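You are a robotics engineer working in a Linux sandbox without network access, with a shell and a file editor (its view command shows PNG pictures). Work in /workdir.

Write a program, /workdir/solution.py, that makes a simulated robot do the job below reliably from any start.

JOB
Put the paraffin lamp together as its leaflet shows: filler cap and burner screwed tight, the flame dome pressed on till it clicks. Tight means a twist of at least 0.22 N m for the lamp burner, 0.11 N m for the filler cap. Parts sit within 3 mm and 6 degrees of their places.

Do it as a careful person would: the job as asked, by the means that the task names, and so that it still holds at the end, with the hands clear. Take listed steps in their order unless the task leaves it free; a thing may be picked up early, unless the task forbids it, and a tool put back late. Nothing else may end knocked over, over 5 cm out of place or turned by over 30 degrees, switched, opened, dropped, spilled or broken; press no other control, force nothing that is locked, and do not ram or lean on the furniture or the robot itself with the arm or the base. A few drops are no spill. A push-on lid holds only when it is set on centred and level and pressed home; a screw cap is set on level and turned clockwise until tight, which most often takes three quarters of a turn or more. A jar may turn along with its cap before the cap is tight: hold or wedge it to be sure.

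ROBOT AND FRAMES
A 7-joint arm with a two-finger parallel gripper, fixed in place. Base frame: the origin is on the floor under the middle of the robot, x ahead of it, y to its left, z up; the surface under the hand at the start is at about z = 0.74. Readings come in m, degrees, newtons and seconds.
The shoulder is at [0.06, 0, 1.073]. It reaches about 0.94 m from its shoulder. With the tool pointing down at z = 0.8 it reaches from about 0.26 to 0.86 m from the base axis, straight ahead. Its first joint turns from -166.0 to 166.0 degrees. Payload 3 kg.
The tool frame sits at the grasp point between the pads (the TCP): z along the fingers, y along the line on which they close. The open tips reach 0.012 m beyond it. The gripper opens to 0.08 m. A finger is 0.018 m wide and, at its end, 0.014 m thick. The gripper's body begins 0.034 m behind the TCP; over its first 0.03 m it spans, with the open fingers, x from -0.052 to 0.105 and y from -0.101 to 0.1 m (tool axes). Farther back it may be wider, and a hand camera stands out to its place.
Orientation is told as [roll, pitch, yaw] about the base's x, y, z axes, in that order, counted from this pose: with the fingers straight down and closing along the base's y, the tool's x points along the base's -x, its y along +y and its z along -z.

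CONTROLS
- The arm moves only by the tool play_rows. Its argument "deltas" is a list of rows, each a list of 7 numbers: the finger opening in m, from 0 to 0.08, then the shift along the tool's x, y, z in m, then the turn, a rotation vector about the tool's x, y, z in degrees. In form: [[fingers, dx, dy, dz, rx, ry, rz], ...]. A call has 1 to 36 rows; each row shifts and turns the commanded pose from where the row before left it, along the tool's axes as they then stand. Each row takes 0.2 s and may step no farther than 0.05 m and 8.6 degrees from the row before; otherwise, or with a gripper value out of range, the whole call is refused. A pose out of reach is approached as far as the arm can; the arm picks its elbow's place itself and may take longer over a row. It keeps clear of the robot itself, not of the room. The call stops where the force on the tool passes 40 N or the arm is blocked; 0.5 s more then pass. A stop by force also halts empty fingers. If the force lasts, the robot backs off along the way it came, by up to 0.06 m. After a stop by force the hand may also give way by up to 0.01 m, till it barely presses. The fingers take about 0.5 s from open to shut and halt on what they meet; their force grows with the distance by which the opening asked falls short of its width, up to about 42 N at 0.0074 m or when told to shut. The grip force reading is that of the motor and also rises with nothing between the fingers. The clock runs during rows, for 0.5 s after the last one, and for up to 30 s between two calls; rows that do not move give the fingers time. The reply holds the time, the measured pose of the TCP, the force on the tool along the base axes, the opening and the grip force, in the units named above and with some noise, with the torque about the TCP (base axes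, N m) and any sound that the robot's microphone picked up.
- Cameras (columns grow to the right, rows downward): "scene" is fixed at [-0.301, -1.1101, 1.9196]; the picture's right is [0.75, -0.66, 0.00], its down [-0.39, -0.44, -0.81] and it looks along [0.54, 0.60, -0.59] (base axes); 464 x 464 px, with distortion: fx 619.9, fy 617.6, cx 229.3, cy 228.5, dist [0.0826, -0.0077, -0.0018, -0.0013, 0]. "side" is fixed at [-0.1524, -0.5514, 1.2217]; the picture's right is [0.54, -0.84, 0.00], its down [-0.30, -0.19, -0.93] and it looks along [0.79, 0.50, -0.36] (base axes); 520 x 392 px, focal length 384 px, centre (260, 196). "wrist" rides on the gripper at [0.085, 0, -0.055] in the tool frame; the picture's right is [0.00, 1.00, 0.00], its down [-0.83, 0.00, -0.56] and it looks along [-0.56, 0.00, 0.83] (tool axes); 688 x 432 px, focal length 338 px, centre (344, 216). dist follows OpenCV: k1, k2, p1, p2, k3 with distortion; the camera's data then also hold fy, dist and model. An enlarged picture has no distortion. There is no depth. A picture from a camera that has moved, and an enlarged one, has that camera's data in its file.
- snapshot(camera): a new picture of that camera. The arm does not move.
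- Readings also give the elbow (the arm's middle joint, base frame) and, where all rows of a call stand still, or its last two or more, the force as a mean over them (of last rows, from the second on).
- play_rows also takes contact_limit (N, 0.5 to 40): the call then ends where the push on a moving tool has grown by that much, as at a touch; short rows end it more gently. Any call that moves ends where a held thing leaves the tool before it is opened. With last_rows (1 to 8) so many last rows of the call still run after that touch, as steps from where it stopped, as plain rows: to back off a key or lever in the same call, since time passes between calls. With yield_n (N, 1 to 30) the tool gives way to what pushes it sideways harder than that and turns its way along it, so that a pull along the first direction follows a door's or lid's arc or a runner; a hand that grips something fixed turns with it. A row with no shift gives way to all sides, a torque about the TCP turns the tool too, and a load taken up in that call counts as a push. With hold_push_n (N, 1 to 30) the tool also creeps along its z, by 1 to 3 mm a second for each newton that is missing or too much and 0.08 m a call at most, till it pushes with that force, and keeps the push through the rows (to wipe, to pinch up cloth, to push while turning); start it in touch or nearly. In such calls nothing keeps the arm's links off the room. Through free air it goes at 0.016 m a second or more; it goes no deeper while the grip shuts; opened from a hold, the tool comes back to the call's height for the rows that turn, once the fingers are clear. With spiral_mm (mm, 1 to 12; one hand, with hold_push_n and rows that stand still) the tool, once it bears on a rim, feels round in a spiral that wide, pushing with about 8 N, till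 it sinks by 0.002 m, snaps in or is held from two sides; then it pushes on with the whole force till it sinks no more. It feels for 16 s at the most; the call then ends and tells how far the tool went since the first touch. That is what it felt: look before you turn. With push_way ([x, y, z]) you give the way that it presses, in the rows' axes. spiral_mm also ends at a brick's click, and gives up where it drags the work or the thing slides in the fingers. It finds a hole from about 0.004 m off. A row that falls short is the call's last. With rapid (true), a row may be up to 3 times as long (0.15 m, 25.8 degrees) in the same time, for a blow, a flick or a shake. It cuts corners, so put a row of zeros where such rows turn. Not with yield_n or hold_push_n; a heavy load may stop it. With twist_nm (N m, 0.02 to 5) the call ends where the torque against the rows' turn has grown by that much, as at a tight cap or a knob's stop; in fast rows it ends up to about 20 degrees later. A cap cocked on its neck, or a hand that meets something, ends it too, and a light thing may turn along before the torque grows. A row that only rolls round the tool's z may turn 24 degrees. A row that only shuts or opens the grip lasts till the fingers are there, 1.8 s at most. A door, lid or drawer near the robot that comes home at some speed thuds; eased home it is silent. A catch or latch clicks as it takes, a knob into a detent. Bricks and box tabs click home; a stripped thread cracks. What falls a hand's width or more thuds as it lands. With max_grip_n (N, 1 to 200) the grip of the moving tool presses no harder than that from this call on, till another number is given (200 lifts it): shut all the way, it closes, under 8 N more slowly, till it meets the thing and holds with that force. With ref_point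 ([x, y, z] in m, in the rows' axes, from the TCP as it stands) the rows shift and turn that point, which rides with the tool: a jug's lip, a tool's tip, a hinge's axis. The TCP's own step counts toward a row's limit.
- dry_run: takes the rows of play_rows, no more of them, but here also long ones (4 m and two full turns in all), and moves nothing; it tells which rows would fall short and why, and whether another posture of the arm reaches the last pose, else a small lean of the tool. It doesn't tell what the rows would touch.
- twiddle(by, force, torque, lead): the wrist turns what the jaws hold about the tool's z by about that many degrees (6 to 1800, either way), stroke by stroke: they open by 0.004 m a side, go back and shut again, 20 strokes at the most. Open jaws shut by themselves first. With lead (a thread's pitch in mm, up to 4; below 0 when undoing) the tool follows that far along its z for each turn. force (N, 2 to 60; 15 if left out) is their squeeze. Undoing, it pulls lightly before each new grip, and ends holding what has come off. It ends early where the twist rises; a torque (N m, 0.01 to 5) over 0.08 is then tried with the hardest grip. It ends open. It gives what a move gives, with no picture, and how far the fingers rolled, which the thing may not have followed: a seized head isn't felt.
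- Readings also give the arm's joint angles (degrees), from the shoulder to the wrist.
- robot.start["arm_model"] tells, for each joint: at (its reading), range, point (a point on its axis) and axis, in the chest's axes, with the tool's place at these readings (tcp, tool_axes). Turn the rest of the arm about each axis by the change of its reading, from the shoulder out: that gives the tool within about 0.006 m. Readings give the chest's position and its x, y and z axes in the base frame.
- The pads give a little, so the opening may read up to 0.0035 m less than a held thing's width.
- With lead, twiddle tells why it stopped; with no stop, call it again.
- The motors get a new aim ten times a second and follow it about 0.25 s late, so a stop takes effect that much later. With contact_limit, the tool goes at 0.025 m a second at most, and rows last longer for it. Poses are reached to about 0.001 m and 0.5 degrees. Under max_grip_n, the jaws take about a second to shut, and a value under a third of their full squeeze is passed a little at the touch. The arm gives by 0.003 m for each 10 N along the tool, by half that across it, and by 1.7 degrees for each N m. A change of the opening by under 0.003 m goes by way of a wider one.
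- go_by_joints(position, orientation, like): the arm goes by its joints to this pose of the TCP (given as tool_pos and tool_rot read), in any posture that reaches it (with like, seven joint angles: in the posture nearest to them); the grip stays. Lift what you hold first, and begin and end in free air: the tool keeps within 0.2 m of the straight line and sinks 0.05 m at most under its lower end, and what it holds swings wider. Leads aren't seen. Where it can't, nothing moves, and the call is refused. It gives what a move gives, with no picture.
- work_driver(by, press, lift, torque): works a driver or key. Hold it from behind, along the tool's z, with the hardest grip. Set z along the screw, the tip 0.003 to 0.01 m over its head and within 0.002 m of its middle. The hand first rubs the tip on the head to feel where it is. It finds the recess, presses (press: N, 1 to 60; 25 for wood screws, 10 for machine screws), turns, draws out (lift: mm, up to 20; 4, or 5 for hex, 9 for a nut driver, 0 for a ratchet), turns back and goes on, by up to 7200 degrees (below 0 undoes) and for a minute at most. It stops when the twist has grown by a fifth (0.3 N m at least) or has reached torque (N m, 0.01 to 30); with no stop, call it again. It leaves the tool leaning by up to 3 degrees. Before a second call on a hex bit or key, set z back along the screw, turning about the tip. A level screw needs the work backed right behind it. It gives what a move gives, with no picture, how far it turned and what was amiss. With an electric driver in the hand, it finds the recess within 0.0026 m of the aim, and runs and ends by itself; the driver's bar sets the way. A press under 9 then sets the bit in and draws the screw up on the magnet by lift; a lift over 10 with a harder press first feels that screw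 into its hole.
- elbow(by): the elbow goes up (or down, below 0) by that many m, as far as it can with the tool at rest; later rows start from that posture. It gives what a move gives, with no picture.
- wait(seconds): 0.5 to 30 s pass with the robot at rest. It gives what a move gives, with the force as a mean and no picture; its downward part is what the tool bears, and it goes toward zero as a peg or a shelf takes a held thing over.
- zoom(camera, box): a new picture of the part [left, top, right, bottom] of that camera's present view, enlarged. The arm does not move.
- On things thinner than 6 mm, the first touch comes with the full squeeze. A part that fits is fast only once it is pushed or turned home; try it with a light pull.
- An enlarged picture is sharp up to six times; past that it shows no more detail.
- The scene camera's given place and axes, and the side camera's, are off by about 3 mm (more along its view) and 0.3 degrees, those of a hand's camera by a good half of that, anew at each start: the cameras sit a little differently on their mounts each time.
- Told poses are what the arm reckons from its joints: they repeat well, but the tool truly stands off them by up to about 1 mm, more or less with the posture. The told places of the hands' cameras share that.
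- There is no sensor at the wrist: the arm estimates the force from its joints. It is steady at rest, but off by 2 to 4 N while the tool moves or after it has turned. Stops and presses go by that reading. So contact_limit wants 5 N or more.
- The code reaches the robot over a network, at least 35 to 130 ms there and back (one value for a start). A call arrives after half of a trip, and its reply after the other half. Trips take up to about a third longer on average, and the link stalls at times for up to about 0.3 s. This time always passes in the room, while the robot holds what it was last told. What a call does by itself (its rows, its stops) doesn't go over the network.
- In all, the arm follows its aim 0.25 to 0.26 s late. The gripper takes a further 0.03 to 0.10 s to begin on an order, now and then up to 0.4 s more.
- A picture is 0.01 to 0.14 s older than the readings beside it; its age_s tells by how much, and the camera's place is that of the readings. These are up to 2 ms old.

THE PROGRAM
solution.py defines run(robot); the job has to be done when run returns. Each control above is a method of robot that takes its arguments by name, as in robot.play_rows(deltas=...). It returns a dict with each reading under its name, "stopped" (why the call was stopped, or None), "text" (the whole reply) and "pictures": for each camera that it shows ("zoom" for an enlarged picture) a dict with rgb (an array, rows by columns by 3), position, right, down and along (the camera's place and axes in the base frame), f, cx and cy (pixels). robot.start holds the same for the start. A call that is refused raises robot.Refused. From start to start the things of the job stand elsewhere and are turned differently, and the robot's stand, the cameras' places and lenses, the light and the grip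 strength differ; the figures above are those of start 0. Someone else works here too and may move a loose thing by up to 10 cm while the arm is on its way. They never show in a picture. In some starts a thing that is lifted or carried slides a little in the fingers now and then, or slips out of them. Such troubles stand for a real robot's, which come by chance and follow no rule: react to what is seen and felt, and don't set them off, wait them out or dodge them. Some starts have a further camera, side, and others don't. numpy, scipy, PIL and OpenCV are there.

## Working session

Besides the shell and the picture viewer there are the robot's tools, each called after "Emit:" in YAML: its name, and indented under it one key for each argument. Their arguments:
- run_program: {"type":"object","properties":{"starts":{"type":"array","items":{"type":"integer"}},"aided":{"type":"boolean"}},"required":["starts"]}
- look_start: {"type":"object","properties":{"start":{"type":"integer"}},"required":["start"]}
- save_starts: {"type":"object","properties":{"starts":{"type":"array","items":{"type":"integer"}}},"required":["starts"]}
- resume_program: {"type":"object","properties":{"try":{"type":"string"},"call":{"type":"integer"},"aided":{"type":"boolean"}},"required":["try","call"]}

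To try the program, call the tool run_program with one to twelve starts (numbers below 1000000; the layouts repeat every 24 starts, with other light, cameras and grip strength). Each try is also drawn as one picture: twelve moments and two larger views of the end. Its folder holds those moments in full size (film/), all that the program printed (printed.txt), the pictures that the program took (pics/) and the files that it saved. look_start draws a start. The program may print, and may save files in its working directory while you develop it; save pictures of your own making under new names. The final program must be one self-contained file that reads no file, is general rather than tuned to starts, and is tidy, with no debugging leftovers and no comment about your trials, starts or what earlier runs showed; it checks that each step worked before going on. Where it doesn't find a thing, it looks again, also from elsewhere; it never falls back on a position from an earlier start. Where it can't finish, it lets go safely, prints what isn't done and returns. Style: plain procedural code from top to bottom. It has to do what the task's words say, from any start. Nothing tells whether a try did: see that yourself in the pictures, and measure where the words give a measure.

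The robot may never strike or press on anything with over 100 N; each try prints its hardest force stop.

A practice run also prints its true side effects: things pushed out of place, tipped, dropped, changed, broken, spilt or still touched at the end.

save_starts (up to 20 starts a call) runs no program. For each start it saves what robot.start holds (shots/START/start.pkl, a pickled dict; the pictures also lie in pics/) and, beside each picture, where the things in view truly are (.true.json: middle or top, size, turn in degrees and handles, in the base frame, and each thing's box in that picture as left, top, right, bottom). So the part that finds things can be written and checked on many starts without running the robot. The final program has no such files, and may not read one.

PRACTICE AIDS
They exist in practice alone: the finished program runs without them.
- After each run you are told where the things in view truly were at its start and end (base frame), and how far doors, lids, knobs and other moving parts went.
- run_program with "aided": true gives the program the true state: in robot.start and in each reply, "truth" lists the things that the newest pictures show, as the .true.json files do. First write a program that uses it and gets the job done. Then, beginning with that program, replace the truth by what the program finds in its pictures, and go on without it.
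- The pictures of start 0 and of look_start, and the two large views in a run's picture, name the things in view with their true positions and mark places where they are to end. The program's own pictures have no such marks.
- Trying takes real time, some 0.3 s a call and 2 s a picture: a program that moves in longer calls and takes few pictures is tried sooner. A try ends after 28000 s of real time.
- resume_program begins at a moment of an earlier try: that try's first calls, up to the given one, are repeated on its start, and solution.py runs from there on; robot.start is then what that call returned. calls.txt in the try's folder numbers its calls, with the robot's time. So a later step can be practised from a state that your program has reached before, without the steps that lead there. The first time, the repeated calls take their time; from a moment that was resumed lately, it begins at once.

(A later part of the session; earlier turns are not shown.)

```bash
cd /workdir; cat dev/p4_job.py; cat dev/build.sh; cat dev/dev_only.py; cat dev/x.py; cat dev/x_state.py; cat tmp/ed.py
```

```text
# ---------------------------------------------------------------- looking

def survey():
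    """Look over the table and find all that is on it, from further places if something is missing."""
    set_fingers(0.004)
    sought = [name for name in (*PRISMS, *LOOKS) if name not in state["lamp"][1:]]
    pictures = []
    for swing in (0, 14, -14):
        for distance, height, angle, heading, lean in SURVEY:
            at = state["shoulder"] * [1, 1, 0] + turn(np.radians(angle + swing) * UP) @ [distance, 0, height]
            (q,), (ok,) = solve(at, tool_axes(angle + swing + heading, lean))
            if ok and clearance(q)[0] > 0.03:
                travel(q)
                pictures.append(shoot())
        missing = find_all(sought, pictures) if pictures else sought
        if not missing:
            # What lies behind and beside the things, such as a wall, is unknown and counts as solid.
            state["seen"] += [place(name)[:2] for name in state["things"]]
            state["bounds"] = np.max(state["seen"], axis=0) + 0.16
            return pictures
        state["dropped"].update(set(missing) & set(STEPS))
    raise Trouble("not found: " + ", ".join(missing))


def find_lamp():
    """Find the lamp anew from just above where it stood, with a part in the hand; tells whether it showed."""
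    rise_by(0.05)
    return not find_all(["tank"], [shoot()], ["leaflet", state["held"]])


def find_all(names, pictures, ignored=()):
    """Find these things one by one, blanking each in the pictures; gives those that are missing."""
    missing = []
    for picture in pictures:
        picture["open"] = picture["free"].copy()
        for name in ignored:
            cover(picture, picture["open"], surface(name), 4)
    for name in names:
        if name in PRISMS:
            found = find_prism(name, pictures)
        elif name == "tank":
            found = find_round(state["lamp"], pictures, [(0, 0)]) and ("wick" in state["lamp"] or find_spout(pictures))
        else:
            rests = RESTS[name] if name in state["dropped"] else [IN_HOLDER] * (name == "burner")
            found = find_round([name], pictures, [(0, 0), *rests]) or name in PALE and find_pale(name, pictures)
        if not found:
            missing.append(name)
        elif name not in ("holder", "chimney"):
            for picture in pictures:
                cover(picture, picture["open"], surface(name), 1)
    return missing


def find_spout(pictures):
    """Find the filler spout, or the cap on it, as the patch of brass on the tank's top."""
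    places = place("tank") + circle(0.055, 0, 360)
    points = places[:, None] + circle(0.005, 0.073, 12)
    brass = sum(sample(colour_map(picture, "brass") * picture["open"], project(picture, points)).mean(1) for picture in pictures)
    shift = places[brass.argmax()] - place("spout")
    displace([name for name in ("spout", "cap") if name in state["lamp"]], shift)
    return brass.max() > 0.12 * len(pictures)


def measure(names, group=(), freedom=LEVEL, reach=0.008):
    """Fit things in an enlarged picture, and move their group along; tells whether they are there.

    A pale thing in glaring light need not show all of its outline."""
    points = np.vstack([surface(name) for name in names])
    low, high = points.min(0), points.max(0)
    picture = shoot((low + high) / 2, (high - low).max() / 2 + reach + 0.004)
    before, was = dict(state["things"]), place(names[0])
    agreement = slide(names, [picture], patch(reach, 0.0005))
    share = refine(names, picture, freedom)
    note("measure", names, agreement, share, (place(names[0]) - was) * 1000, off(names[0]), picture=picture, names=names)  # DEV
    glare = sample(picture["smooth"].min(2), project(picture, surface(names[0]))[None]) > 248
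    if min(share / 0.3, (share + agreement) / 0.72) < 1 - min(glare.mean(), 0.8) * (names[0] in PALE):
        state["things"] = before
        return False
    others = [name for name in group if name not in names]
    if others:
        displace(others, (place(names[0]) - was) * [1, 1, 0])
    return True


def examine(name):
    """Tell from close by how a dropped part has come to rest."""
    half, (p, R) = PROFILES[name][:, 1].max() / 2, state["things"][name]
    middle, pictures = p + half * R[:, 2], []
    set_fingers(0.004)
    for lean, heading in ((15, -60), (15, 60), (35, 180)):
        if face(middle, (0, 0, 0.07 + half), lean, heading):
            pictures.append(shoot(middle, max(half, PROFILES[name][:, 0].max()) + 0.015))
    fits = []
    for rest in [(0, 0), *RESTS[name]]:
        for foot, axes in zip(*resting(name, *rest, half, 4)):
            state["things"][name] = [*middle[:2], state["table"]] + foot, axes
            fits.append((slide([name], pictures, patch(0.01, 0.0007)), state["things"][name]))
    agreement, state["things"][name] = max(fits, key=lambda fit: fit[0])
    for picture in pictures:
        refine([name], picture, SPIN)
        note("examine", name, agreement, state["things"][name][1][:, 2], off(name), picture=picture, names=[name])  # DEV
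    if agreement < 0.22:
        raise Trouble(f"it is not clear how the {name} lies")


def calibrate(overview):
    """Find the hand camera's mounting error, and the tank's place with it, from views of the neck all round."""
    neck, pictures = place("neck"), []
    top = 0.079 * UP
    for view in CHECK_VIEWS:
        if face(neck + top, *view):
            pictures.append(shoot(neck + top, 0.028))
    start, found = np.r_[neck[:2], TABLE, np.zeros(6)], np.r_[neck, state["mount"]]
    trust = np.diag(0.00015 / np.array([1, 1, 0.002, 0.002, 0.002, 0.002, 0.004, 0.004, 0.004]))
    for reach in (0.01, 0.001):
        rows, misses = [trust], [trust @ (start - found)]
        for picture in pictures:
            state["things"]["neck"] = found[:3], np.eye(3)
            slide(["neck"], [picture], patch(reach, 0.0005))
            if refine(["neck"], picture, LEVEL) > 0.35:
                ray, hand = place("neck") + top - camera(picture)[0], picture["hand"][1]
                across = np.eye(3) - np.outer(ray, ray) / (ray @ ray)
                rows.append(across @ np.hstack([np.eye(3), -hand, np.cross(ray, hand.T).T]))
                misses.append(across @ (place("neck") - found[:3]))
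        step = np.linalg.lstsq(np.vstack(rows), np.concatenate(misses))[0]
        found = found + step
        state["mount"] = found[3:]
    left = [np.linalg.norm(miss - row @ step) for row, miss in zip(rows[1:], misses[1:])]
    note("cal", np.array(left) * 1000, found[3:6] * 1000, np.degrees(found[6:]), (found[2] - TABLE) * 1000)  # DEV
    state["things"]["neck"] = state["things"]["tank"]
    if len(left) < max(5, len(pictures) - 2) or max(left) > 0.001:
        state["mount"] = np.zeros(6)
        raise Trouble("the views of the tank do not agree")
    displace(state["lamp"], found[:3] - place("tank"))
    state.update(table=found[2], calibrated=True)
    for name in STEPS:
        displace([name], (found[2] - TABLE) * UP)
        slide([name], overview, patch(0.008, 0.001))
    find_prism("holder", overview)
#!/bin/bash
# build.sh dev|final
cd /workdir/dev
if [ "$1" = final ]; then cat p0_head.py p1_arm.py p2_vision.py p3_plan.py p4_job.py p5_parts.py | grep -v '# DEV$' > ../solution.py
else cat p0_head.py p1_arm.py p2_vision.py p3_plan.py p4_job.py p5_parts.py dev_only.py $2 > ../solution.py; fi
python3 -c "import ast;ast.parse(open('/workdir/solution.py').read())" && wc -l ../solution.py


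import pickle, time
TRUTH = {}
LONG = {'tank': 'lamp tank', 'neck': 'lamp tank', 'shade': 'lamp shade', 'ring': 'shade ring', 'burner': 'lamp burner', 'dome': 'flame dome', 'wick': 'wick tube', 'cap': 'filler cap', 'chimney': 'lamp chimney', 'leaflet': 'lamp leaflet', 'holder': 'wooden wick holder'}
LOG = open('log.txt', 'w')
COUNT = [0, 0]
_call = call
def call(name, **a):
    r = _call(name, **a)
    COUNT[0] += 1
    for t in r.get('truth') or []: TRUTH[t['name']] = t
    if r.get('stopped') and name != 'twiddle' and 'as much as was asked' not in r['stopped']: note('STOP', name, r['stopped'][:110])
    if r.get('heard'): note('HEARD', r['heard'], name)
    return r
def begin():
    for t in state['robot'].start.get('truth') or []: TRUTH[t['name']] = t
def off(name):
    t = TRUTH.get(LONG.get(name))
    return '' if t is None else 'err%s' % ((place(name)[:2] + state['things'][name][1][:2, 2] * t['size'][2] / 2 - t['centre'][:2]) * 1000).round(1)
def yaw_on_tank(name):
    if LONG[name] not in TRUTH: return ''
    return (TRUTH[LONG[name]]['yaw'] - TRUTH['lamp tank']['yaw']) % 360, TRUTH['lamp tank']['yaw']
def fmt(x):
    if isinstance(x, (float, np.floating)): return '%.3g' % x
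    if isinstance(x, np.ndarray): return '[' + ' '.join('%.3g' % v if abs(v) < 100 else '%.0f' % v for v in np.round(x.astype(float).ravel(), 3 if np.abs(x).max() < 1.3 else 1)) + ']'
    if isinstance(x, (list, tuple)): return '(' + ' '.join(fmt(v) for v in x) + ')'
    return str(x)
def note(*a, picture=None, names=None):
    tag = ''
    if picture is not None:
        COUNT[1] += 1
        tag = ' fit%02d' % COUNT[1]
        im = picture['rgb'][:, :, ::-1].copy()
        pts = outline(names, picture)[0]
        if len(pts):
            for u in project(picture, pts): cv2.circle(im, (int(u[0] * 8), int(u[1] * 8)), 6, (255, 0, 255), -1, cv2.LINE_AA, 3)
        cv2.putText(im, tag + ' ' + a[0] + ' ' + ','.join(names), (5, 20), 0, .6, (255, 255, 255), 1)
        cv2.imwrite('fit%02d.jpg' % COUNT[1], im)
        pickle.dump(({k: v for k, v in picture.items() if k not in ('smooth', 'grain', 'tones', 'free', 'open')}, state['reading']['width'], dict(state['things']), state['mount'], a[0], names, state.get('grip'), dict(TRUTH)), open('fit%02d.pkl' % COUNT[1], 'wb'))
    LOG.write('%d t%.0f ' % (COUNT[0], state['reading'].get('clock', 0)) + ' '.join(fmt(x) for x in a) + tag + '\n'); LOG.flush()
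def tri(names, h=0.15):
    "triangulate z of pieces on the lamp from four sides"
    q0 = joints(); rows = {n: [] for n in names}; keep = dict(state['things'])
    for yaw in (0, 90, 180, 270):
        R = tool_axes(bearing(place('neck')) + yaw - 20)
        (q,), (ok,) = solve(place('neck') + h * UP, R)
        if not ok or clearance(q, state['lamp'])[0] < .01: continue
        travel(q); pic = shoot(place('neck') + .09 * UP, .036 if 'spout' not in names and 'cap' not in names else .07); out = []
        for n in names:
            slide([n], [pic], patch(.002, .00025)); s = refine([n], pic, LEVEL); pts = outline([n], pic)[0]
            if s < .4: continue
            c = place(n) * [1, 1, 0] + pts[:, 2].mean() * UP; ray = c - camera(pic)[0]
            rows[n].append((place(n)[:2], ray[:2] / ray[2])); out.append((n, (place(n) - keep[n][0])[:2] * 1000, s))
        note('view', yaw, out, picture=pic, names=names); state['things'] = dict(keep)
    for n, r in rows.items():
        if len(r) < 2: continue
        A = np.vstack([np.c_[np.eye(2), -t] for _, t in r]); b = np.concatenate([p for p, _ in r]); x = np.linalg.lstsq(A, b)[0]
        note('TRI', n, (x[:2] - keep['neck'][0][:2]) * 1000, 'dz', (x[2] + keep[n][0][2] - keep['neck'][0][2]) * 1000, (b - A @ x) * 1000)
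    travel(q0)
THINGS={'leaflet':(np.array([0.994, -0.54, 0.738503]),np.array([[-0.241922, 0.970296, 0.0], [-0.970296, -0.241922, 0.0], [0.0, 0.0, 1.0]])),'holder':(np.array([0.626, -0.328, 0.738503]),np.array([[0.104528, 0.994522, 0.0], [-0.994522, 0.104528, 0.0], [0.0, 0.0, 1.0]])),'tank':(np.array([0.770674, -0.165572, 0.738503]),np.array([[1.0, 0.0, 0.0], [0.0, 1.0, 0.0], [0.0, 0.0, 1.0]])),'neck':(np.array([0.770674, -0.165572, 0.738503]),np.array([[1.0, 0.0, 0.0], [0.0, 1.0, 0.0], [0.0, 0.0, 1.0]])),'spout':(np.array([0.8238, -0.179807, 0.738503]),np.array([[1.0, 0.0, 0.0], [0.0, 1.0, 0.0], [0.0, 0.0, 1.0]])),'shade':(np.array([0.742239, 0.046239, 0.740434]),np.array([[-0.768481, 0.639871, -0.001656], [-0.639872, -0.768482, 1.4e-05], [-0.001264, 0.00107, 0.999999]])),'ring':(np.array([0.771527, -0.165554, 0.825503]),np.array([[1.0, 0.0, 0.0], [0.0, 1.0, 0.0], [0.0, 0.0, 1.0]])),'burner':(np.array([0.770832, -0.165557, 0.809503]),np.array([[1.0, 0.0, 0.0], [0.0, 1.0, 0.0], [0.0, 0.0, 1.0]])),'dome':(np.array([0.771341, -0.16565, 0.826003]),np.array([[1.0, 0.0, 0.0], [0.0, 1.0, 0.0], [0.0, 0.0, 1.0]])),'wick':(np.array([0.770923, -0.165782, 0.768803]),np.array([[1.0, 0.0, 0.0], [0.0, 1.0, 0.0], [0.0, 0.0, 1.0]])),'cap':(np.array([0.824272, -0.179066, 0.806203]),np.array([[1.0, 0.0, 0.0], [0.0, 1.0, 0.0], [0.0, 0.0, 1.0]])),'chimney':(np.array([0.770816, -0.164945, 0.825503]),np.array([[1.0, 0.0, 0.0], [0.0, 1.0, 0.0], [0.0, 0.0, 1.0]]))}
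MOUNT=np.array([0.0034415976283414342, 0.00026495093060791117, -0.004052708307950983, 0.00010353389964014607, -0.000155890785107333, 0.0017588917304596611])
GRIP0=(np.array([-0.07180846455734252, 0.0, 0.04070844580175404]),np.array([[-0.46329603511986195, 0.0, 0.8862035792312147], [0.0, 1.0, 0.0], [-0.8862035792312147, 0.0, -0.46329603511986195]]))

def init(robot, lamp=(), held=None, opening=0.0):
    start = robot.start
    model = {key: np.array(value, float) for key, value in start["arm_model"].items()}
    chest = np.array(start["chest position"])
    state.update(robot=robot, reading=start, model=model, chest=chest, shoulder=chest + model["point"][0], opening=opening,
                 table=THINGS['neck'][0][2], mount=MOUNT, things=dict(THINGS), lamp=["tank", "neck", "spout", *lamp], held=held, sounds="", grip=GRIP0,
                 seen=[], bounds=np.full(2, np.inf), calibrated=True, aside=[], lost=None, dropped=set(), width=start["width"], first_fit=None)
    state["first view"] = call('snapshot',camera='wrist')["pictures"]["wrist"], tool()
    state["seen"] = [place(name)[:2] for name in state["things"]] + [np.array([.5,.3])]; state["bounds"] = np.max(state["seen"], axis=0) + 0.16
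def show(tag=''):
    r = state['reading']; print(tag, r['clock'], np.round(np.array(r['tool_pos']) * 1000, 1), r['width'], r['finger_force'], r['force'], r['wrist_torque'], r.get('heard') or '', r['stopped'] or '')
def run(robot):
    init(robot, list(STEPS)[:-1], 'shade', 0.0)
    state['kept free'] = np.zeros((0, 3)); state['sounds'] = 'snap'; state['first_fit'] = (0.96, 0.0015)
    state["bounds"] = np.array([1.15, .21])
    follow_hand()
    set_on('shade')
    withdraw()
THINGS={'leaflet':(np.array([0.994, -0.54, 0.738503]),np.array([[-0.241922, 0.970296, 0.0], [-0.970296, -0.241922, 0.0], [0.0, 0.0, 1.0]])),'holder':(np.array([0.626, -0.328, 0.738503]),np.array([[0.104528, 0.994522, 0.0], [-0.994522, 0.104528, 0.0], [0.0, 0.0, 1.0]])),'tank':(np.array([0.770674, -0.165572, 0.738503]),np.array([[1.0, 0.0, 0.0], [0.0, 1.0, 0.0], [0.0, 0.0, 1.0]])),'neck':(np.array([0.770674, -0.165572, 0.738503]),np.array([[1.0, 0.0, 0.0], [0.0, 1.0, 0.0], [0.0, 0.0, 1.0]])),'spout':(np.array([0.8238, -0.179807, 0.738503]),np.array([[1.0, 0.0, 0.0], [0.0, 1.0, 0.0], [0.0, 0.0, 1.0]])),'shade':(np.array([0.742239, 0.046239, 0.740434]),np.array([[-0.768481, 0.639871, -0.001656], [-0.639872, -0.768482, 1.4e-05], [-0.001264, 0.00107, 0.999999]])),'ring':(np.array([0.771527, -0.165554, 0.825503]),np.array([[1.0, 0.0, 0.0], [0.0, 1.0, 0.0], [0.0, 0.0, 1.0]])),'burner':(np.array([0.770832, -0.165557, 0.809503]),np.array([[1.0, 0.0, 0.0], [0.0, 1.0, 0.0], [0.0, 0.0, 1.0]])),'dome':(np.array([0.771341, -0.16565, 0.826003]),np.array([[1.0, 0.0, 0.0], [0.0, 1.0, 0.0], [0.0, 0.0, 1.0]])),'wick':(np.array([0.770923, -0.165782, 0.768803]),np.array([[1.0, 0.0, 0.0], [0.0, 1.0, 0.0], [0.0, 0.0, 1.0]])),'cap':(np.array([0.824272, -0.179066, 0.806203]),np.array([[1.0, 0.0, 0.0], [0.0, 1.0, 0.0], [0.0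, 0.0, 1.0]])),'chimney':(np.array([0.770816, -0.164945, 0.825503]),np.array([[1.0, 0.0, 0.0], [0.0, 1.0, 0.0], [0.0, 0.0, 1.0]]))}
MOUNT=np.array([0.0034415976283414342, 0.00026495093060791117, -0.004052708307950983, 0.00010353389964014607, -0.000155890785107333, 0.0017588917304596611])
GRIP0=(np.array([-0.07180846455734252, 0.0, 0.04070844580175404]),np.array([[-0.46329603511986195, 0.0, 0.8862035792312147], [0.0, 1.0, 0.0], [-0.8862035792312147, 0.0, -0.46329603511986195]]))
def sub(f,a,b,n=1):
    f='/workdir/dev/'+f+'.py'; s=open(f).read(); assert s.count(a)>=1,(f,a); open(f,'w').write(s.replace(a,b,n))
def block(f,start,end,new):
    f='/workdir/dev/'+f+'.py'; s=open(f).read(); a=s.index(start); b=s.index(end,a) if end else len(s); open(f,'w').write(s[:a]+new+s[b:])
```

```bash
cd /workdir; ls runs/066_start6000/pics | tr '\n' ' ' | cut -c1-1500; python3 - <<'E'
from PIL import Image
import glob
fs=sorted(glob.glob('runs/067_start6000/pics/*_wrist.png'))
ims=[Image.open(f).convert('RGB') for f in fs]
w,h=ims[0].size
M=Image.new('RGB',(w*3,h*2))
for i,im in enumerate(ims): M.paste(im,((i%3)*w,(i//3)*h))
M.save('tmp/m067.png')
E
```

```text
000_scene.json 000_scene.png 000_side.json 000_side.png 000_wrist.json 000_wrist.png 005_wrist.json 005_wrist.png 007_wrist.json 007_wrist.png 010_wrist.json 010_wrist.png 012_wrist.json 012_wrist.png 014_wrist.json 014_wrist.png 019_wrist.json 019_wrist.png 022_wrist.json 022_wrist.png 024_wrist.json 024_wrist.png 027_zoom.json 027_zoom.png 031_zoom.json 031_zoom.png 033_zoom.json 033_zoom.png 036_zoom.json 036_zoom.png 038_zoom.json 038_zoom.png 041_zoom.json 041_zoom.png 043_zoom.json 043_zoom.png 046_zoom.json 046_zoom.png 057_zoom.json 057_zoom.png 071_zoom.json 071_zoom.png 081_zoom.json 081_zoom.png 082_zoom.json 082_zoom.png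 093_zoom.json 093_zoom.png 099_zoom.json 099_zoom.png 148_zoom.json 148_zoom.png 155_zoom.json 155_zoom.png 164_zoom.json 164_zoom.png 173_zoom.json 173_zoom.png 174_zoom.json 174_zoom.png 185_zoom.json 185_zoom.png 195_zoom.json 195_zoom.png 208_zoom.json 208_zoom.png 215_zoom.json 215_zoom.png 216_zoom.json 216_zoom.png 231_zoom.json 231_zoom.png 234_zoom.json 234_zoom.png 283_zoom.json 283_zoom.png 284_zoom.json 284_zoom.png 288_zoom.json 288_zoom.png 312_zoom.json 312_zoom.png 324_zoom.json 324_zoom.png 327_zoom.json 327_zoom.png 330_zoom.json 330_zoom.png 333_zoom.json 333_zoom.png 337_zoom.json 337_zoom.png 340_zoom.json 340_zoom.png 343_zoom.json 343_zoom.png 346_zoom.json 346_zoom.png 349_zoom.json 349_zoom.png 352_zoom.json 352_zoom.png 355_zoom.json 355_zoom.png 362_zoom.json 362_zoom.png 386_zoom.json 386_zoom.png 387_zoom.json 387_zoom
```

View /workdir/tmp/m067.png

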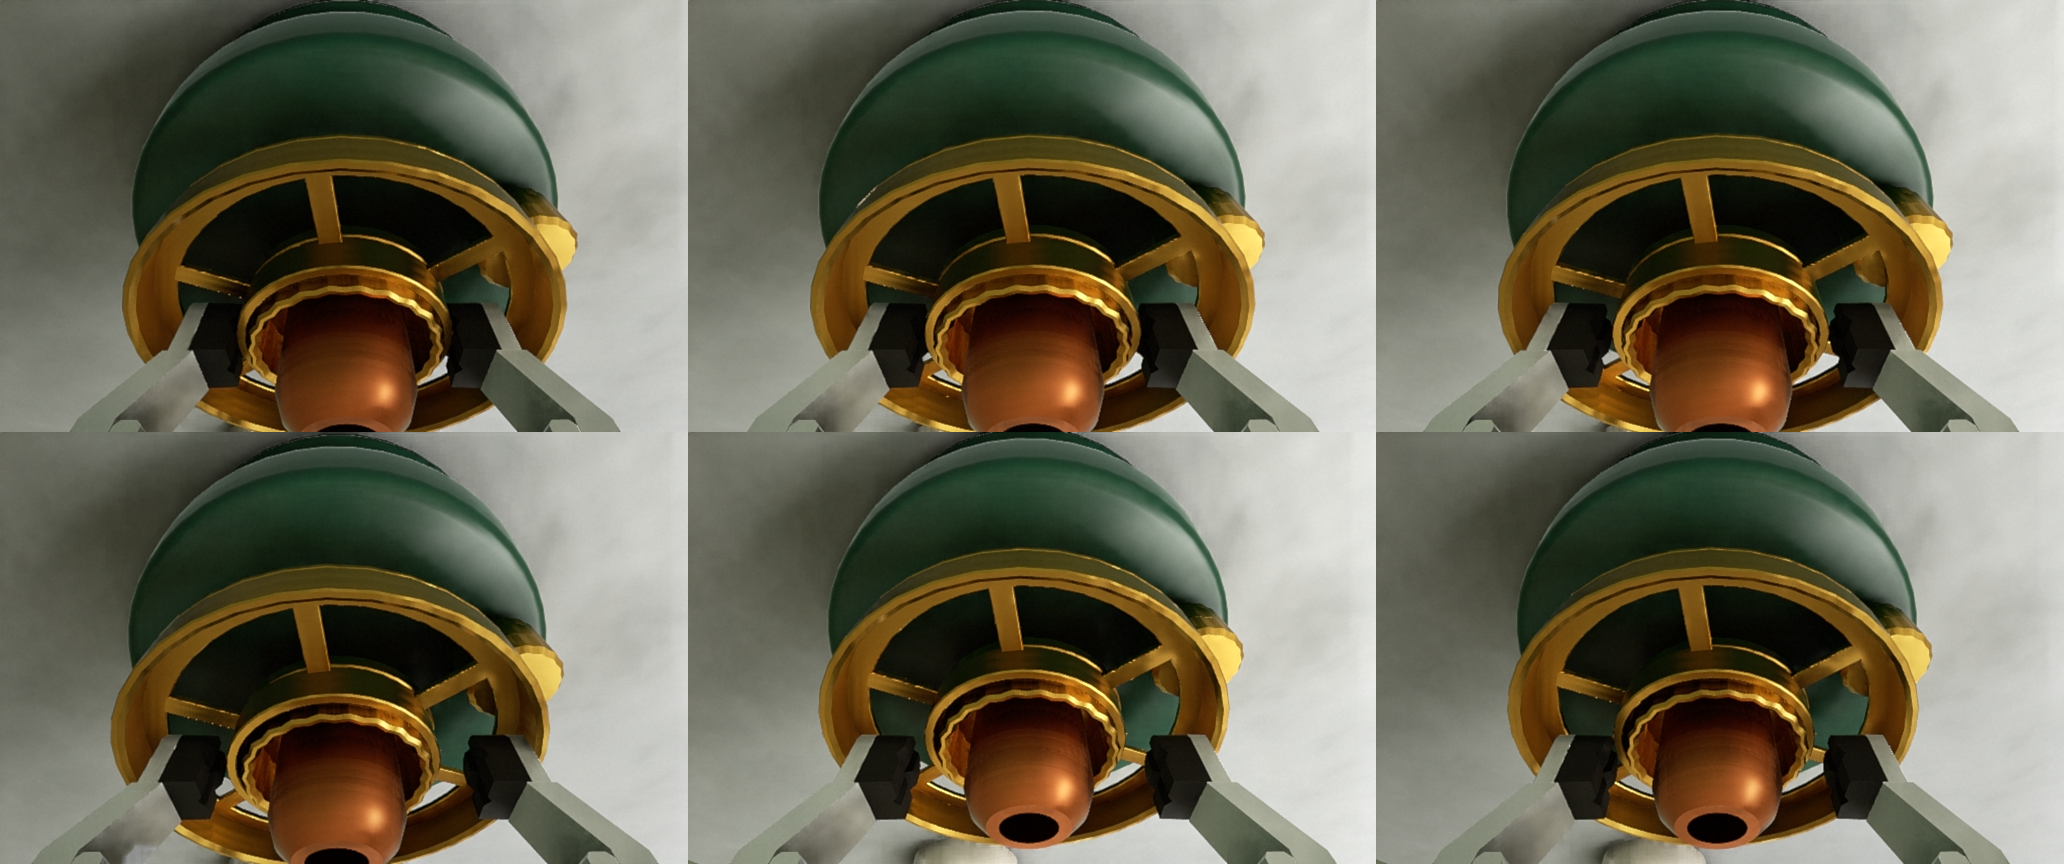

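```bash
cd /workdir; cat dev/p3_plan.py; grep -n "def find_round" -A52 dev/p2_vision.py; grep -n "def find_pale" -A32 dev/p2_vision.py; grep -n "def follow_hand" -A25 dev/*.py | head -40
```

```text
# ---------------------------------------------------------------- keeping clear

def box_faces(x0, x1, y0, y1, z0, z1):
    points = np.stack(np.meshgrid(line(x0, x1, 0.012), line(y0, y1, 0.012), line(z0, z1, 0.012)), -1).reshape(-1, 3)
    return points[((points == [x0, y0, z0]) | (points == [x1, y1, z1])).any(1)]


def gap_to(names, points, reach):
    """For each row of points, the least distance to the surfaces of these things, up to `reach`."""
    if not names:
        return np.full(points.shape[:2], reach)
    tree = cKDTree(np.vstack([surface(name) for name in names]))
    return np.minimum(tree.query(points, distance_upper_bound=reach)[0], reach)


def clearance(angles, handled=()):
    """For each posture, the least gap between the arm, with what it holds, and the things on the table.

    The fingers may touch the things that are handled; the rest of the hand must only just miss those."""
    w = (state["reading"]["width"] if state["held"] else state["opening"]) / 2
    finger = np.vstack([box_faces(-0.009, 0.009, w, w + 0.015, -0.01, 0.012), box_faces(-0.01, 0.01, w, w + 0.03, -0.035, -0.015)])
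    front = [finger, finger * [1, -1, 1]]
    if state["held"]:
        front.append((surface(state["held"], 0.012) - tool()[0]) @ tool()[1])
    places, axes, p, R = chain(angles)
    front = p[:, None] + np.vstack(front) @ R.transpose(0, 2, 1)
    body = p[:, None] + np.vstack([box_faces(*box) for box in HAND]) @ R.transpose(0, 2, 1)
    wrist, elbow = places[:, 5], places[:, 3]
    arm = [p - back * R[:, :, 2] for back in (0.15, 0.18, 0.21, 0.24)] + [wrist + side * axes[:, 5] for side in (-0.07, 0, 0.07)]
    arm = np.stack([*arm, *np.linspace(wrist, elbow, 10), *np.linspace(elbow, places[:, 1], 6)], 1)
    radius = np.where(np.arange(arm.shape[1]) < 4, 0.052, 0.066)
    things = [name for name in state["things"] if name != state["held"]]
    gaps = [gap_to([name for name in things if name not in handled], np.hstack([front, body]), 0.05),
            gap_to(things, arm, 0.12) - radius, arm[..., 2] - radius - state["table"],
            np.where(gap_to([name for name in things if name in handled], body, 0.01) > 0.004, 1, 0),
            np.where(body[..., 2] > state["table"] + 0.006, 1, 0),
            (state["bounds"] - body[..., :2]).min(2), (state["bounds"] - arm[..., :2]).min(2) - radius]
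    return np.hstack(gaps).min(1)


def upright_lean():
    """The lean of the hand at which the held part stands upright."""
    axis = state["grip"][1][:, 2]
    return np.degrees(np.arctan2(axis[0], -axis[2]))


def travel(goal):
    """Go to a posture by the joints, over raised and drawn-in postures where the direct way is not clear."""
    ends = np.array([joints(), goal])
    _, _, p, R = chain(ends)
    inward = (state["shoulder"] - p) * [1, 1, 0]
    stops = []
    for q, at, axes, way in zip(ends, p, R, inward):
        shifts = [up * UP + share * way for up in (0.06, 0.15, 0.27) for share in (0, 0.15, 0.35)]
        raised, ok = solve(at + shifts, [axes] * len(shifts), q)
        stops.append([q, *raised[ok]])
    routes = [np.array([ends[0], a, b, ends[1]]) for a in stops[0] for b in stops[1]]
    routes.sort(key=lambda route: np.abs(np.diff(route, axis=0) * [1, 1, 1, 1, 0.5, 0.5, 0.1]).sum())
    at_ends = clearance(ends) - 0.003
    best, most = None, -np.inf
    for route in routes:
        path = np.vstack([line(a, b, 5) for a, b in zip(route, route[1:])])
        tcp, gaps = chain(path)[2], clearance(path)
        wanted = np.minimum(0.035, (at_ends + 0.1 * np.linalg.norm(tcp[:, None] - p, axis=2)).min(1))
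        spare = (gaps - wanted).min()
        if spare > most and (gaps >= np.minimum(wanted, 0.008)).all() and tcp[:, 2].min() > p[:, 2].min() - 0.02:
            best, most = route, spare
        if most >= 0:
            break
    if best is None:
        raise Trouble("there is no clear way for the arm")
    note("travel", most, at_ends, [int(np.abs(a - b).max()) for a, b in zip(best, best[1:])])  # DEV
    for a, b in zip(best, best[1:]):
        for q in line(a, b, 100)[1:] if np.abs(a - b).max() > 0.01 else []:
            if stopped := jump(q):
                raise Trouble(f"the arm was stopped on its way: {stopped}")


def follow_hand():
    """Keep the held part with the tool, and notice if it has gone."""
    name = state["held"]
    if name:
        p, R = tool()
        state["things"][name] = p + R @ state["grip"][0], R @ state["grip"][1]
        if abs(state["reading"]["width"] - state["width"]) > 0.005:
            state.update(held=None, lost=name)
            state["dropped"].add(name)
            raise Trouble(f"the {name} has slipped out of the fingers")


def approaches(points, axes, rise, handled):
    """Rate tool poses that are entered from above; gives their merit and the postures at the top."""
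    high, ok = solve(points + rise * UP, axes)
    low, reached = solve(points, axes, high)
    ok &= reached & (np.abs(high - low).max(1) < 40)
    merit = np.full(len(points), -np.inf)
    if ok.any():
        gaps = np.min([clearance(q[ok], handled) for q in np.linspace(low, high, 4)], axis=0)
        least, most = limits()
        room = np.min([np.minimum(q - least, most - q).min(1) for q in (low[ok], high[ok])], axis=0)
        merit[ok] = np.where(gaps > 0.007, np.minimum(gaps / 0.03, 1) + 0.5 * np.minimum(room / 20, 1), -np.inf)
    return merit - np.abs(high - joints()).sum(1) / (1000 if state["held"] else 4000), high


def face(spot, offset, lean, heading):
    """Bring a spot to a place in the tool's frame, as near to this heading as can be; tells whether it could."""
    swings = np.arange(-180, 180, 15)
    axes = np.array([tool_axes(bearing(spot) + heading + swing, lean) for swing in swings])
    merit, postures = approaches(spot - axes @ offset, axes, 0, ())
    if np.isfinite(merit.max()):
        travel(postures[np.argmax(merit - np.abs(swings) / 60)])
    return np.isfinite(merit.max())
195:def find_round(names, pictures, rests):
196-    """Find a round thing, with what is mounted on it: its colour proposes poses and its edges decide."""
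197-    before, proposals = state["things"], []
198-    reach, least = (0.03, 0.42) if names[0] == "tank" else (0.012, 0.22)
199-    for p, R, colours in [pose for rest in rests for pose in propose(names[0], pictures, *rest)]:
200-        offsets = [before[name][0] - before[names[0]][0] if name in before else 0 for name in names]
201-        state["things"] = before | {name: (p + offset, R) for name, offset in zip(names, offsets)}
202-        proposals.append((slide(names, pictures, patch(reach, 0.0015)), colours, state["things"]))
203-    _, colours, state["things"] = max(proposals, key=lambda proposal: proposal[0] + 0.5 * proposal[1])
204-    edges = slide(names, pictures, patch(0.004, 0.001))
205-    note("found", names[0], edges, colours, off(names[0]), len(proposals), state["things"][names[0]][1][:, 2])  # DEV
206-    found = edges > least and (edges + colours > 0.65 or "ring" in names[1:])
207-    if not found:
208-        state["things"] = before
209-    return found
210-
211-
212-def find_pale(name, pictures):
213-    """Find a standing thing by its edges alone, as strong light can wash its colour out."""
214-    before, fits = state["things"], []
215-    for x in np.arange(0.25, 1.05, 0.06):
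216-        for y in np.arange(-0.6, 0.6, 0.06):
217-            state["things"] = before | {name: (np.array([x, y, state["table"]]), np.eye(3))}
218-            fits.append((slide([name], pictures, patch(0.03, 0.003)), state["things"]))
219-    state["things"] = max(fits, key=lambda fit: fit[0])[1]
220-    edges = slide([name], pictures, patch(0.012, 0.001))
221-    note("found", name, edges, sorted(fit[0] for fit in fits)[-5], off(name), "pale")  # DEV
222-    if edges < PALE[name]:
223-        state["things"] = before
224-    return edges >= PALE[name]
225-
226-
227-def place(name):
228-    return state["things"][name][0]
229-
230-
231-def upright(name):
232-    return state["things"][name][1][2, 2] > 0.9
233-
234-
235-def surface(name, step=0.006):
236-    """Points all over a thing, where it stands."""
237-    if name in PRISMS:
238-        half, section = PRISMS[name]
239-        border = [point for a, b in zip(section, section[1:] + section[:1]) for point in line(a, b, step)]
240-        points = np.array([(x, y, z) for x in line(-half, half, step) for y, z in border])
241-    else:
242-        profile = PROFILES[name]
243-        border = [point for a, b in zip(profile, profile[1:]) for point in line(a, b, step)]
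244-        points = np.vstack([circle(r, z, int(6.3 * r / step) + 1) for r, z in border])
245-    p, R = state["things"][name]
246-    return p + points @ R.T
247-
212:def find_pale(name, pictures):
213-    """Find a standing thing by its edges alone, as strong light can wash its colour out."""
214-    before, fits = state["things"], []
215-    for x in np.arange(0.25, 1.05, 0.06):
216-        for y in np.arange(-0.6, 0.6, 0.06):
217-            state["things"] = before | {name: (np.array([x, y, state["table"]]), np.eye(3))}
218-            fits.append((slide([name], pictures, patch(0.03, 0.003)), state["things"]))
219-    state["things"] = max(fits, key=lambda fit: fit[0])[1]
220-    edges = slide([name], pictures, patch(0.012, 0.001))
221-    note("found", name, edges, sorted(fit[0] for fit in fits)[-5], off(name), "pale")  # DEV
222-    if edges < PALE[name]:
223-        state["things"] = before
224-    return edges >= PALE[name]
225-
226-
227-def place(name):
228-    return state["things"][name][0]
229-
230-
231-def upright(name):
232-    return state["things"][name][1][2, 2] > 0.9
233-
234-
235-def surface(name, step=0.006):
236-    """Points all over a thing, where it stands."""
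237-    if name in PRISMS:
238-        half, section = PRISMS[name]
239-        border = [point for a, b in zip(section, section[1:] + section[:1]) for point in line(a, b, step)]
240-        points = np.array([(x, y, z) for x in line(-half, half, step) for y, z in border])
241-    else:
242-        profile = PROFILES[name]
243-        border = [point for a, b in zip(profile, profile[1:]) for point in line(a, b, step)]
244-        points = np.vstack([circle(r, z, int(6.3 * r / step) + 1) for r, z in border])
dev/p3_plan.py:81:def follow_hand():
dev/p3_plan.py-82-    """Keep the held part with the tool, and notice if it has gone."""
dev/p3_plan.py-83-    name = state["held"]
dev/p3_plan.py-84-    if name:
dev/p3_plan.py-85-        p, R = tool()
dev/p3_plan.py-86-        state["things"][name] = p + R @ state["grip"][0], R @ state["grip"][1]
dev/p3_plan.py-87-        if abs(state["reading"]["width"] - state["width"]) > 0.005:
dev/p3_plan.py-88-            state.update(held=None, lost=name)
dev/p3_plan.py-89-            state["dropped"].add(name)
dev/p3_plan.py-90-            raise Trouble(f"the {name} has slipped out of the fingers")
dev/p3_plan.py-91-
dev/p3_plan.py-92-
dev/p3_plan.py-93-def approaches(points, axes, rise, handled):
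dev/p3_plan.py-94-    """Rate tool poses that are entered from above; gives their merit and the postures at the top."""
dev/p3_plan.py-95-    high, ok = solve(points + rise * UP, axes)
dev/p3_plan.py-96-    low, reached = solve(points, axes, high)
dev/p3_plan.py-97-    ok &= reached & (np.abs(high - low).max(1) < 40)
dev/p3_plan.py-98-    merit = np.full(len(points), -np.inf)
dev/p3_plan.py-99-    if ok.any():
dev/p3_plan.py-100-        gaps = np.min([clearance(q[ok], handled) for q in np.linspace(low, high, 4)], axis=0)
dev/p3_plan.py-101-        least, most = limits()
dev/p3_plan.py-102-        room = np.min([np.minimum(q - least, most - q).min(1) for q in (low[ok], high[ok])], axis=0)
dev/p3_plan.py-103-        merit[ok] = np.where(gaps > 0.007, np.minimum(gaps / 0.03, 1) + 0.5 * np.minimum(room / 20, 1), -np.inf)
dev/p3_plan.py-104-    return merit - np.abs(high - joints()).sum(1) / (1000 if state["held"] else 4000), high
dev/p3_plan.py-105-
dev/p3_plan.py-106-
```

```bash
cd /workdir; ls runs/066_start6000 runs/066_start6000/film; python3 - <<'E'
import re
L=[l.split() for l in open('runs/066_start6000/calls.txt')]
prev=0
out=[]
for l in L:
    if not l[0].isdigit(): print(l); continue
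    t=float(l[1]); out.append('%s:%s%.1f'%(l[0],l[3][0]+l[3][-1],t-prev)); prev=t
print(' '.join(out[:470]))
E
cat tmp/lint.py; diff -r dev tmp/dev_v2 | head
```

```text
runs/066_start6000:
calls.txt
film
film.png
pics
printed.txt
solution.py

runs/066_start6000/film:
00_0s.png
01_47s.png
02_80s.png
03_115s.png
04_203s.png
05_282s.png
06_400s.png
07_549s.png
08_761s.png
09_892s.png
10_1054s.png
11_1239s.png
1:ps4.1 2:ps1.0 3:gs2.0 4:st0.0 5:gs1.8 6:st0.1 7:gs1.8 8:st0.0 9:gs2.1 10:st0.1 11:gs2.4 12:st0.1 13:gs2.3 14:gs2.2 15:gs2.2 16:st0.0 17:gs2.4 18:st0.1 19:gs1.7 20:st0.0 21:gs15.3 22:zm0.1 23:gs2.7 24:gs2.2 25:zm0.1 26:gs3.4 27:zm0.1 28:gs2.6 29:zm0.1 30:gs4.2 31:zm0.0 32:gs1.7 33:zm0.1 34:gs1.9 35:zm0.0 36:gs3.5 37:zm0.1 38:ps4.2 39:ps1.4 40:gs3.1 41:gs1.1 42:ps0.8 43:ps0.8 44:ps0.8 45:ps0.7 46:zm0.1 47:ps1.1 48:ps0.8 49:ps0.8 50:ps0.7 51:ps0.8 52:ps2.4 53:ps0.8 54:ps0.8 55:ps0.8 56:ps0.7 57:ps1.6 58:zm0.1 59:ps1.9 60:gs2.5 61:gs1.0 62:ps0.7 63:ps0.9 64:ps0.8 65:ps0.7 66:zm0.1 67:zm0.2 68:ps1.3 69:ps0.8 70:ps0.7 71:ps0.8 72:ps0.8 73:ps2.0 74:ps1.2 75:ps1.8 76:zm0.1 77:ps1.1 78:gs3.7 79:gs2.8 80:gs2.9 81:zm0.1 82:ps1.1 83:ps0.7 84:ps0.8 85:ps0.8 86:ps2.2 87:ps0.8 88:ps0.7 89:ps0.8 90:ps0.8 91:te9.6 92:ps2.6 93:ps0.7 94:ps0.8 95:ps0.8 96:ps0.8 97:te9.6 98:ps2.7 99:ps0.7 100:ps0.8 101:ps0.8 102:te9.3 103:ps2.6 104:ps0.8 105:ps0.7 106:ps0.8 107:ps0.8 108:te9.6 109:ps2.6 110:ps0.8 111:ps0.8 112:ps0.7 113:ps0.8 114:te15.9 115:ps1.4 116:ps0.9 117:ps1.6 118:ps0.8 119:ps2.3 120:ps0.8 121:ps1.6 122:ps1.8 123:zm0.0 124:ps1.9 125:gs3.7 126:ps1.6 127:ps0.8 128:ps0.8 129:ps0.8 130:zm0.0 131:ps1.4 132:ps0.7 133:ps0.8 134:ps0.8 135:ps0.8 136:ps3.5 137:ps1.6 138:zm0.1 139:ps1.9 140:gs1.6 141:gs2.8 142:ps1.6 143:ps0.8 144:ps0.7 145:ps0.8 146:zm0.1 147:zm0.1 148:ps1.4 149:ps0.7 150:ps0.8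 151:ps0.8 152:ps0.8 153:ps4.2 154:ps3.0 155:ps1.1 156:ps1.8 157:zm0.1 158:ps1.3 159:ps1.3 160:gs3.8 161:gs1.7 162:ps0.8 163:ps1.0 164:ps0.8 165:ps0.7 166:zm0.1 167:ps1.5 168:ps0.8 169:ps0.8 170:ps0.8 171:ps0.8 172:ps2.3 173:ps0.8 174:ps0.8 175:ps0.8 176:ps0.8 177:ps1.6 178:zm0.1 179:ps1.9 180:gs3.4 181:ps0.7 182:ps0.9 183:ps0.8 184:ps0.8 185:zm0.0 186:zm0.2 187:ps1.4 188:ps0.7 189:ps0.8 190:ps0.8 191:ps0.8 192:ps2.4 193:ps0.8 194:ps0.8 195:ps0.7 196:ps0.8 197:ps3.2 198:ps1.1 199:ps1.9 200:zm0.0 201:ps1.3 202:gs2.6 203:zm0.0 204:ps1.3 205:ps0.8 206:ps0.7 207:ps0.8 208:ps0.8 209:ps2.2 210:ps0.8 211:ps0.8 212:ps0.7 213:ps0.8 214:te9.6 215:ps2.6 216:ps0.8 217:ps0.8 218:ps0.7 219:ps0.8 220:te9.6 221:ps2.8 222:ps0.8 223:ps0.7 224:ps0.8 225:ps0.8 226:te9.3 227:ps2.7 228:ps0.8 229:ps0.8 230:ps0.8 231:ps0.8 232:te10.1 233:ps2.7 234:ps0.8 235:ps0.8 236:ps0.8 237:ps0.8 238:te17.6 239:ps1.6 240:ps0.8 241:ps1.7 242:ps0.8 243:ps2.5 244:ps0.8 245:ps1.6 246:ps1.8 247:zm0.0 248:zm0.4 249:ps1.2 250:gs2.8 251:gs0.9 252:zm0.1 253:ps1.4 254:ps0.7 255:ps0.8 256:ps0.8 257:ps0.8 258:ps2.2 259:ps0.7 260:ps0.8 261:ps0.8 262:ps0.8 263:ps1.6 264:ps0.8 265:ps5.6 266:ps0.7 267:ps2.1 268:ps1.6 269:ps0.9 270:gs2.1 271:gs2.3 272:gs2.3 273:ps1.8 274:zm0.0 275:ps1.2 276:ps0.9 277:ps0.8 278:ps0.7 279:ps0.8 280:ps1.8 281:ps0.8 282:ps1.0 283:ps0.8 284:ps0.7 285:wt1.1 286:zm0.0 287:ps1.3 288:ps1.0 289:zm0.0 290:ps2.6 291:ps0.9 292:zm0.1 293:ps1.1 294:ps1.0 295:zm0.1 296:ps1.6 297:ps1.0 298:zm0.0 299:ps1.1 300:ps1.0 301:zm0.1 302:ps1.6 303:ps0.9 304:zm0.1 305:ps1.6 306:ps1.0 307:zm0.1 308:ps1.0 309:ps1.0 310:zm0.1 311:ps1.1 312:ps0.9 313:zm0.1 314:ps1.1 315:ps1.5 316:zm0.1 317:ps1.2 318:ps1.4 319:ps1.2 320:gs3.2 321:gs2.4 322:zm0.0 323:ps1.3 324:ps0.7 325:ps0.8 326:ps0.8 327:ps0.8 328:ps2.1 329:ps0.8 330:ps0.8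 331:ps0.8 332:ps0.8 333:te15.1 334:ps1.4 335:ps0.8 336:ps0.8 337:ps0.7 338:ps0.8 339:ps1.7 340:ps0.7 341:ps2.9 342:ps0.8 343:ps1.2 344:ps1.8 345:zm0.0 346:zm0.4 347:ps1.7 348:gs1.9 349:gs2.3 350:ps0.8 351:ps0.8 352:ps0.7 353:ps0.8 354:zm0.1 355:ps1.3 356:ps0.8 357:ps0.8 358:ps0.8 359:ps0.7 360:ps3.0 361:ps0.8 362:ps0.8 363:ps0.7 364:ps0.8 365:ps1.6 366:zm0.1 367:ps1.8 368:gs2.9 369:ps0.8 370:ps0.8 371:ps0.8 372:ps0.8 373:zm0.0 374:zm0.2 375:ps1.5 376:ps0.8 377:ps0.7 378:ps0.8 379:ps0.8 380:ps1.2 381:ps0.8 382:ps0.8 383:ps0.7 384:ps0.8 385:ps2.9 386:ps1.1 387:ps1.8 388:zm0.1 389:ps2.5 390:gs1.5 391:ps0.7 392:ps0.8 393:ps0.8 394:ps0.8 395:ps2.2 396:ps1.4 397:ps3.0 398:ps1.6 399:wt2.5 400:ps1.4 401:gs2.9 402:gs1.8 403:ps0.8 404:ps0.9 405:ps0.8 406:ps0.7 407:zm0.1 408:ps2.2 409:ps4.4 410:gs2.8 411:gs2.5 412:st0.0 413:gs1.9 414:st0.1 415:gs1.9 416:st0.1 417:gs2.2 418:st0.1 419:gs2.5 420:st0.1 421:gs2.5 422:gs2.1 423:gs2.2 424:st0.1 425:gs2.5 426:st0.1 427:gs1.8 428:st0.0 429:ps13.9 430:gs3.4 431:ps0.9 432:ps1.5 433:ps0.8 434:ps0.8 435:zm0.1 436:ps1.6 437:ps0.8 438:ps0.8 439:ps0.8 440:ps0.7 441:ps2.4 442:ps1.5 443:ps0.8 444:ps0.8 445:ps0.7 446:ps1.0 447:zm0.0 448:ps2.8 449:gs3.1 450:gs1.8 451:ps0.7 452:ps0.8 453:ps0.8 454:ps0.8 455:zm0.1 456:zm0.2 457:ps1.4 458:ps0.8 459:ps0.8 460:ps0.8 461:ps0.7 462:ps2.8 463:ps0.8 464:ps0.8 465:ps0.8 466:ps0.7 467:ps3.2 468:ps1.2 469:ps1.8 470:zm0.1
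import ast,re,builtins
src=open('/workdir/solution.py').read(); t=ast.parse(src)
defs=[n.name for n in t.body if isinstance(n,(ast.FunctionDef,ast.ClassDef))]+[x.id for n in t.body if isinstance(n,ast.Assign) for x in n.targets if isinstance(x,ast.Name)]
used=[n.id for n in ast.walk(t) if isinstance(n,ast.Name) and isinstance(n.ctx,ast.Load)]
print('unused',[d for d in defs if d not in used])
for f in t.body:
    if isinstance(f,ast.FunctionDef):
        st={n.id for n in ast.walk(f) if isinstance(n,ast.Name) and isinstance(n.ctx,ast.Store)}|{a.arg for n in ast.walk(f) if isinstance(n,ast.arguments) for a in n.args+([n.kwarg] if n.kwarg else [])}|{n.name for n in ast.walk(f) if isinstance(n,ast.ExceptHandler) and n.name}
        ld={n.id for n in ast.walk(f) if isinstance(n,ast.Name) and isinstance(n.ctx,ast.Load)}
        if st-ld-{'_'}: print(f.name,'unused locals',st-ld-{'_'})
        und=ld-st-set(defs)-set(dir(builtins))-{'np','cv2','cKDTree','Rotation'}
        if und: print(f.name,'undefined',und)
print(max(len(l) for l in src.splitlines()), [i+1 for i,l in enumerate(src.splitlines()) if len(l)>130])
```

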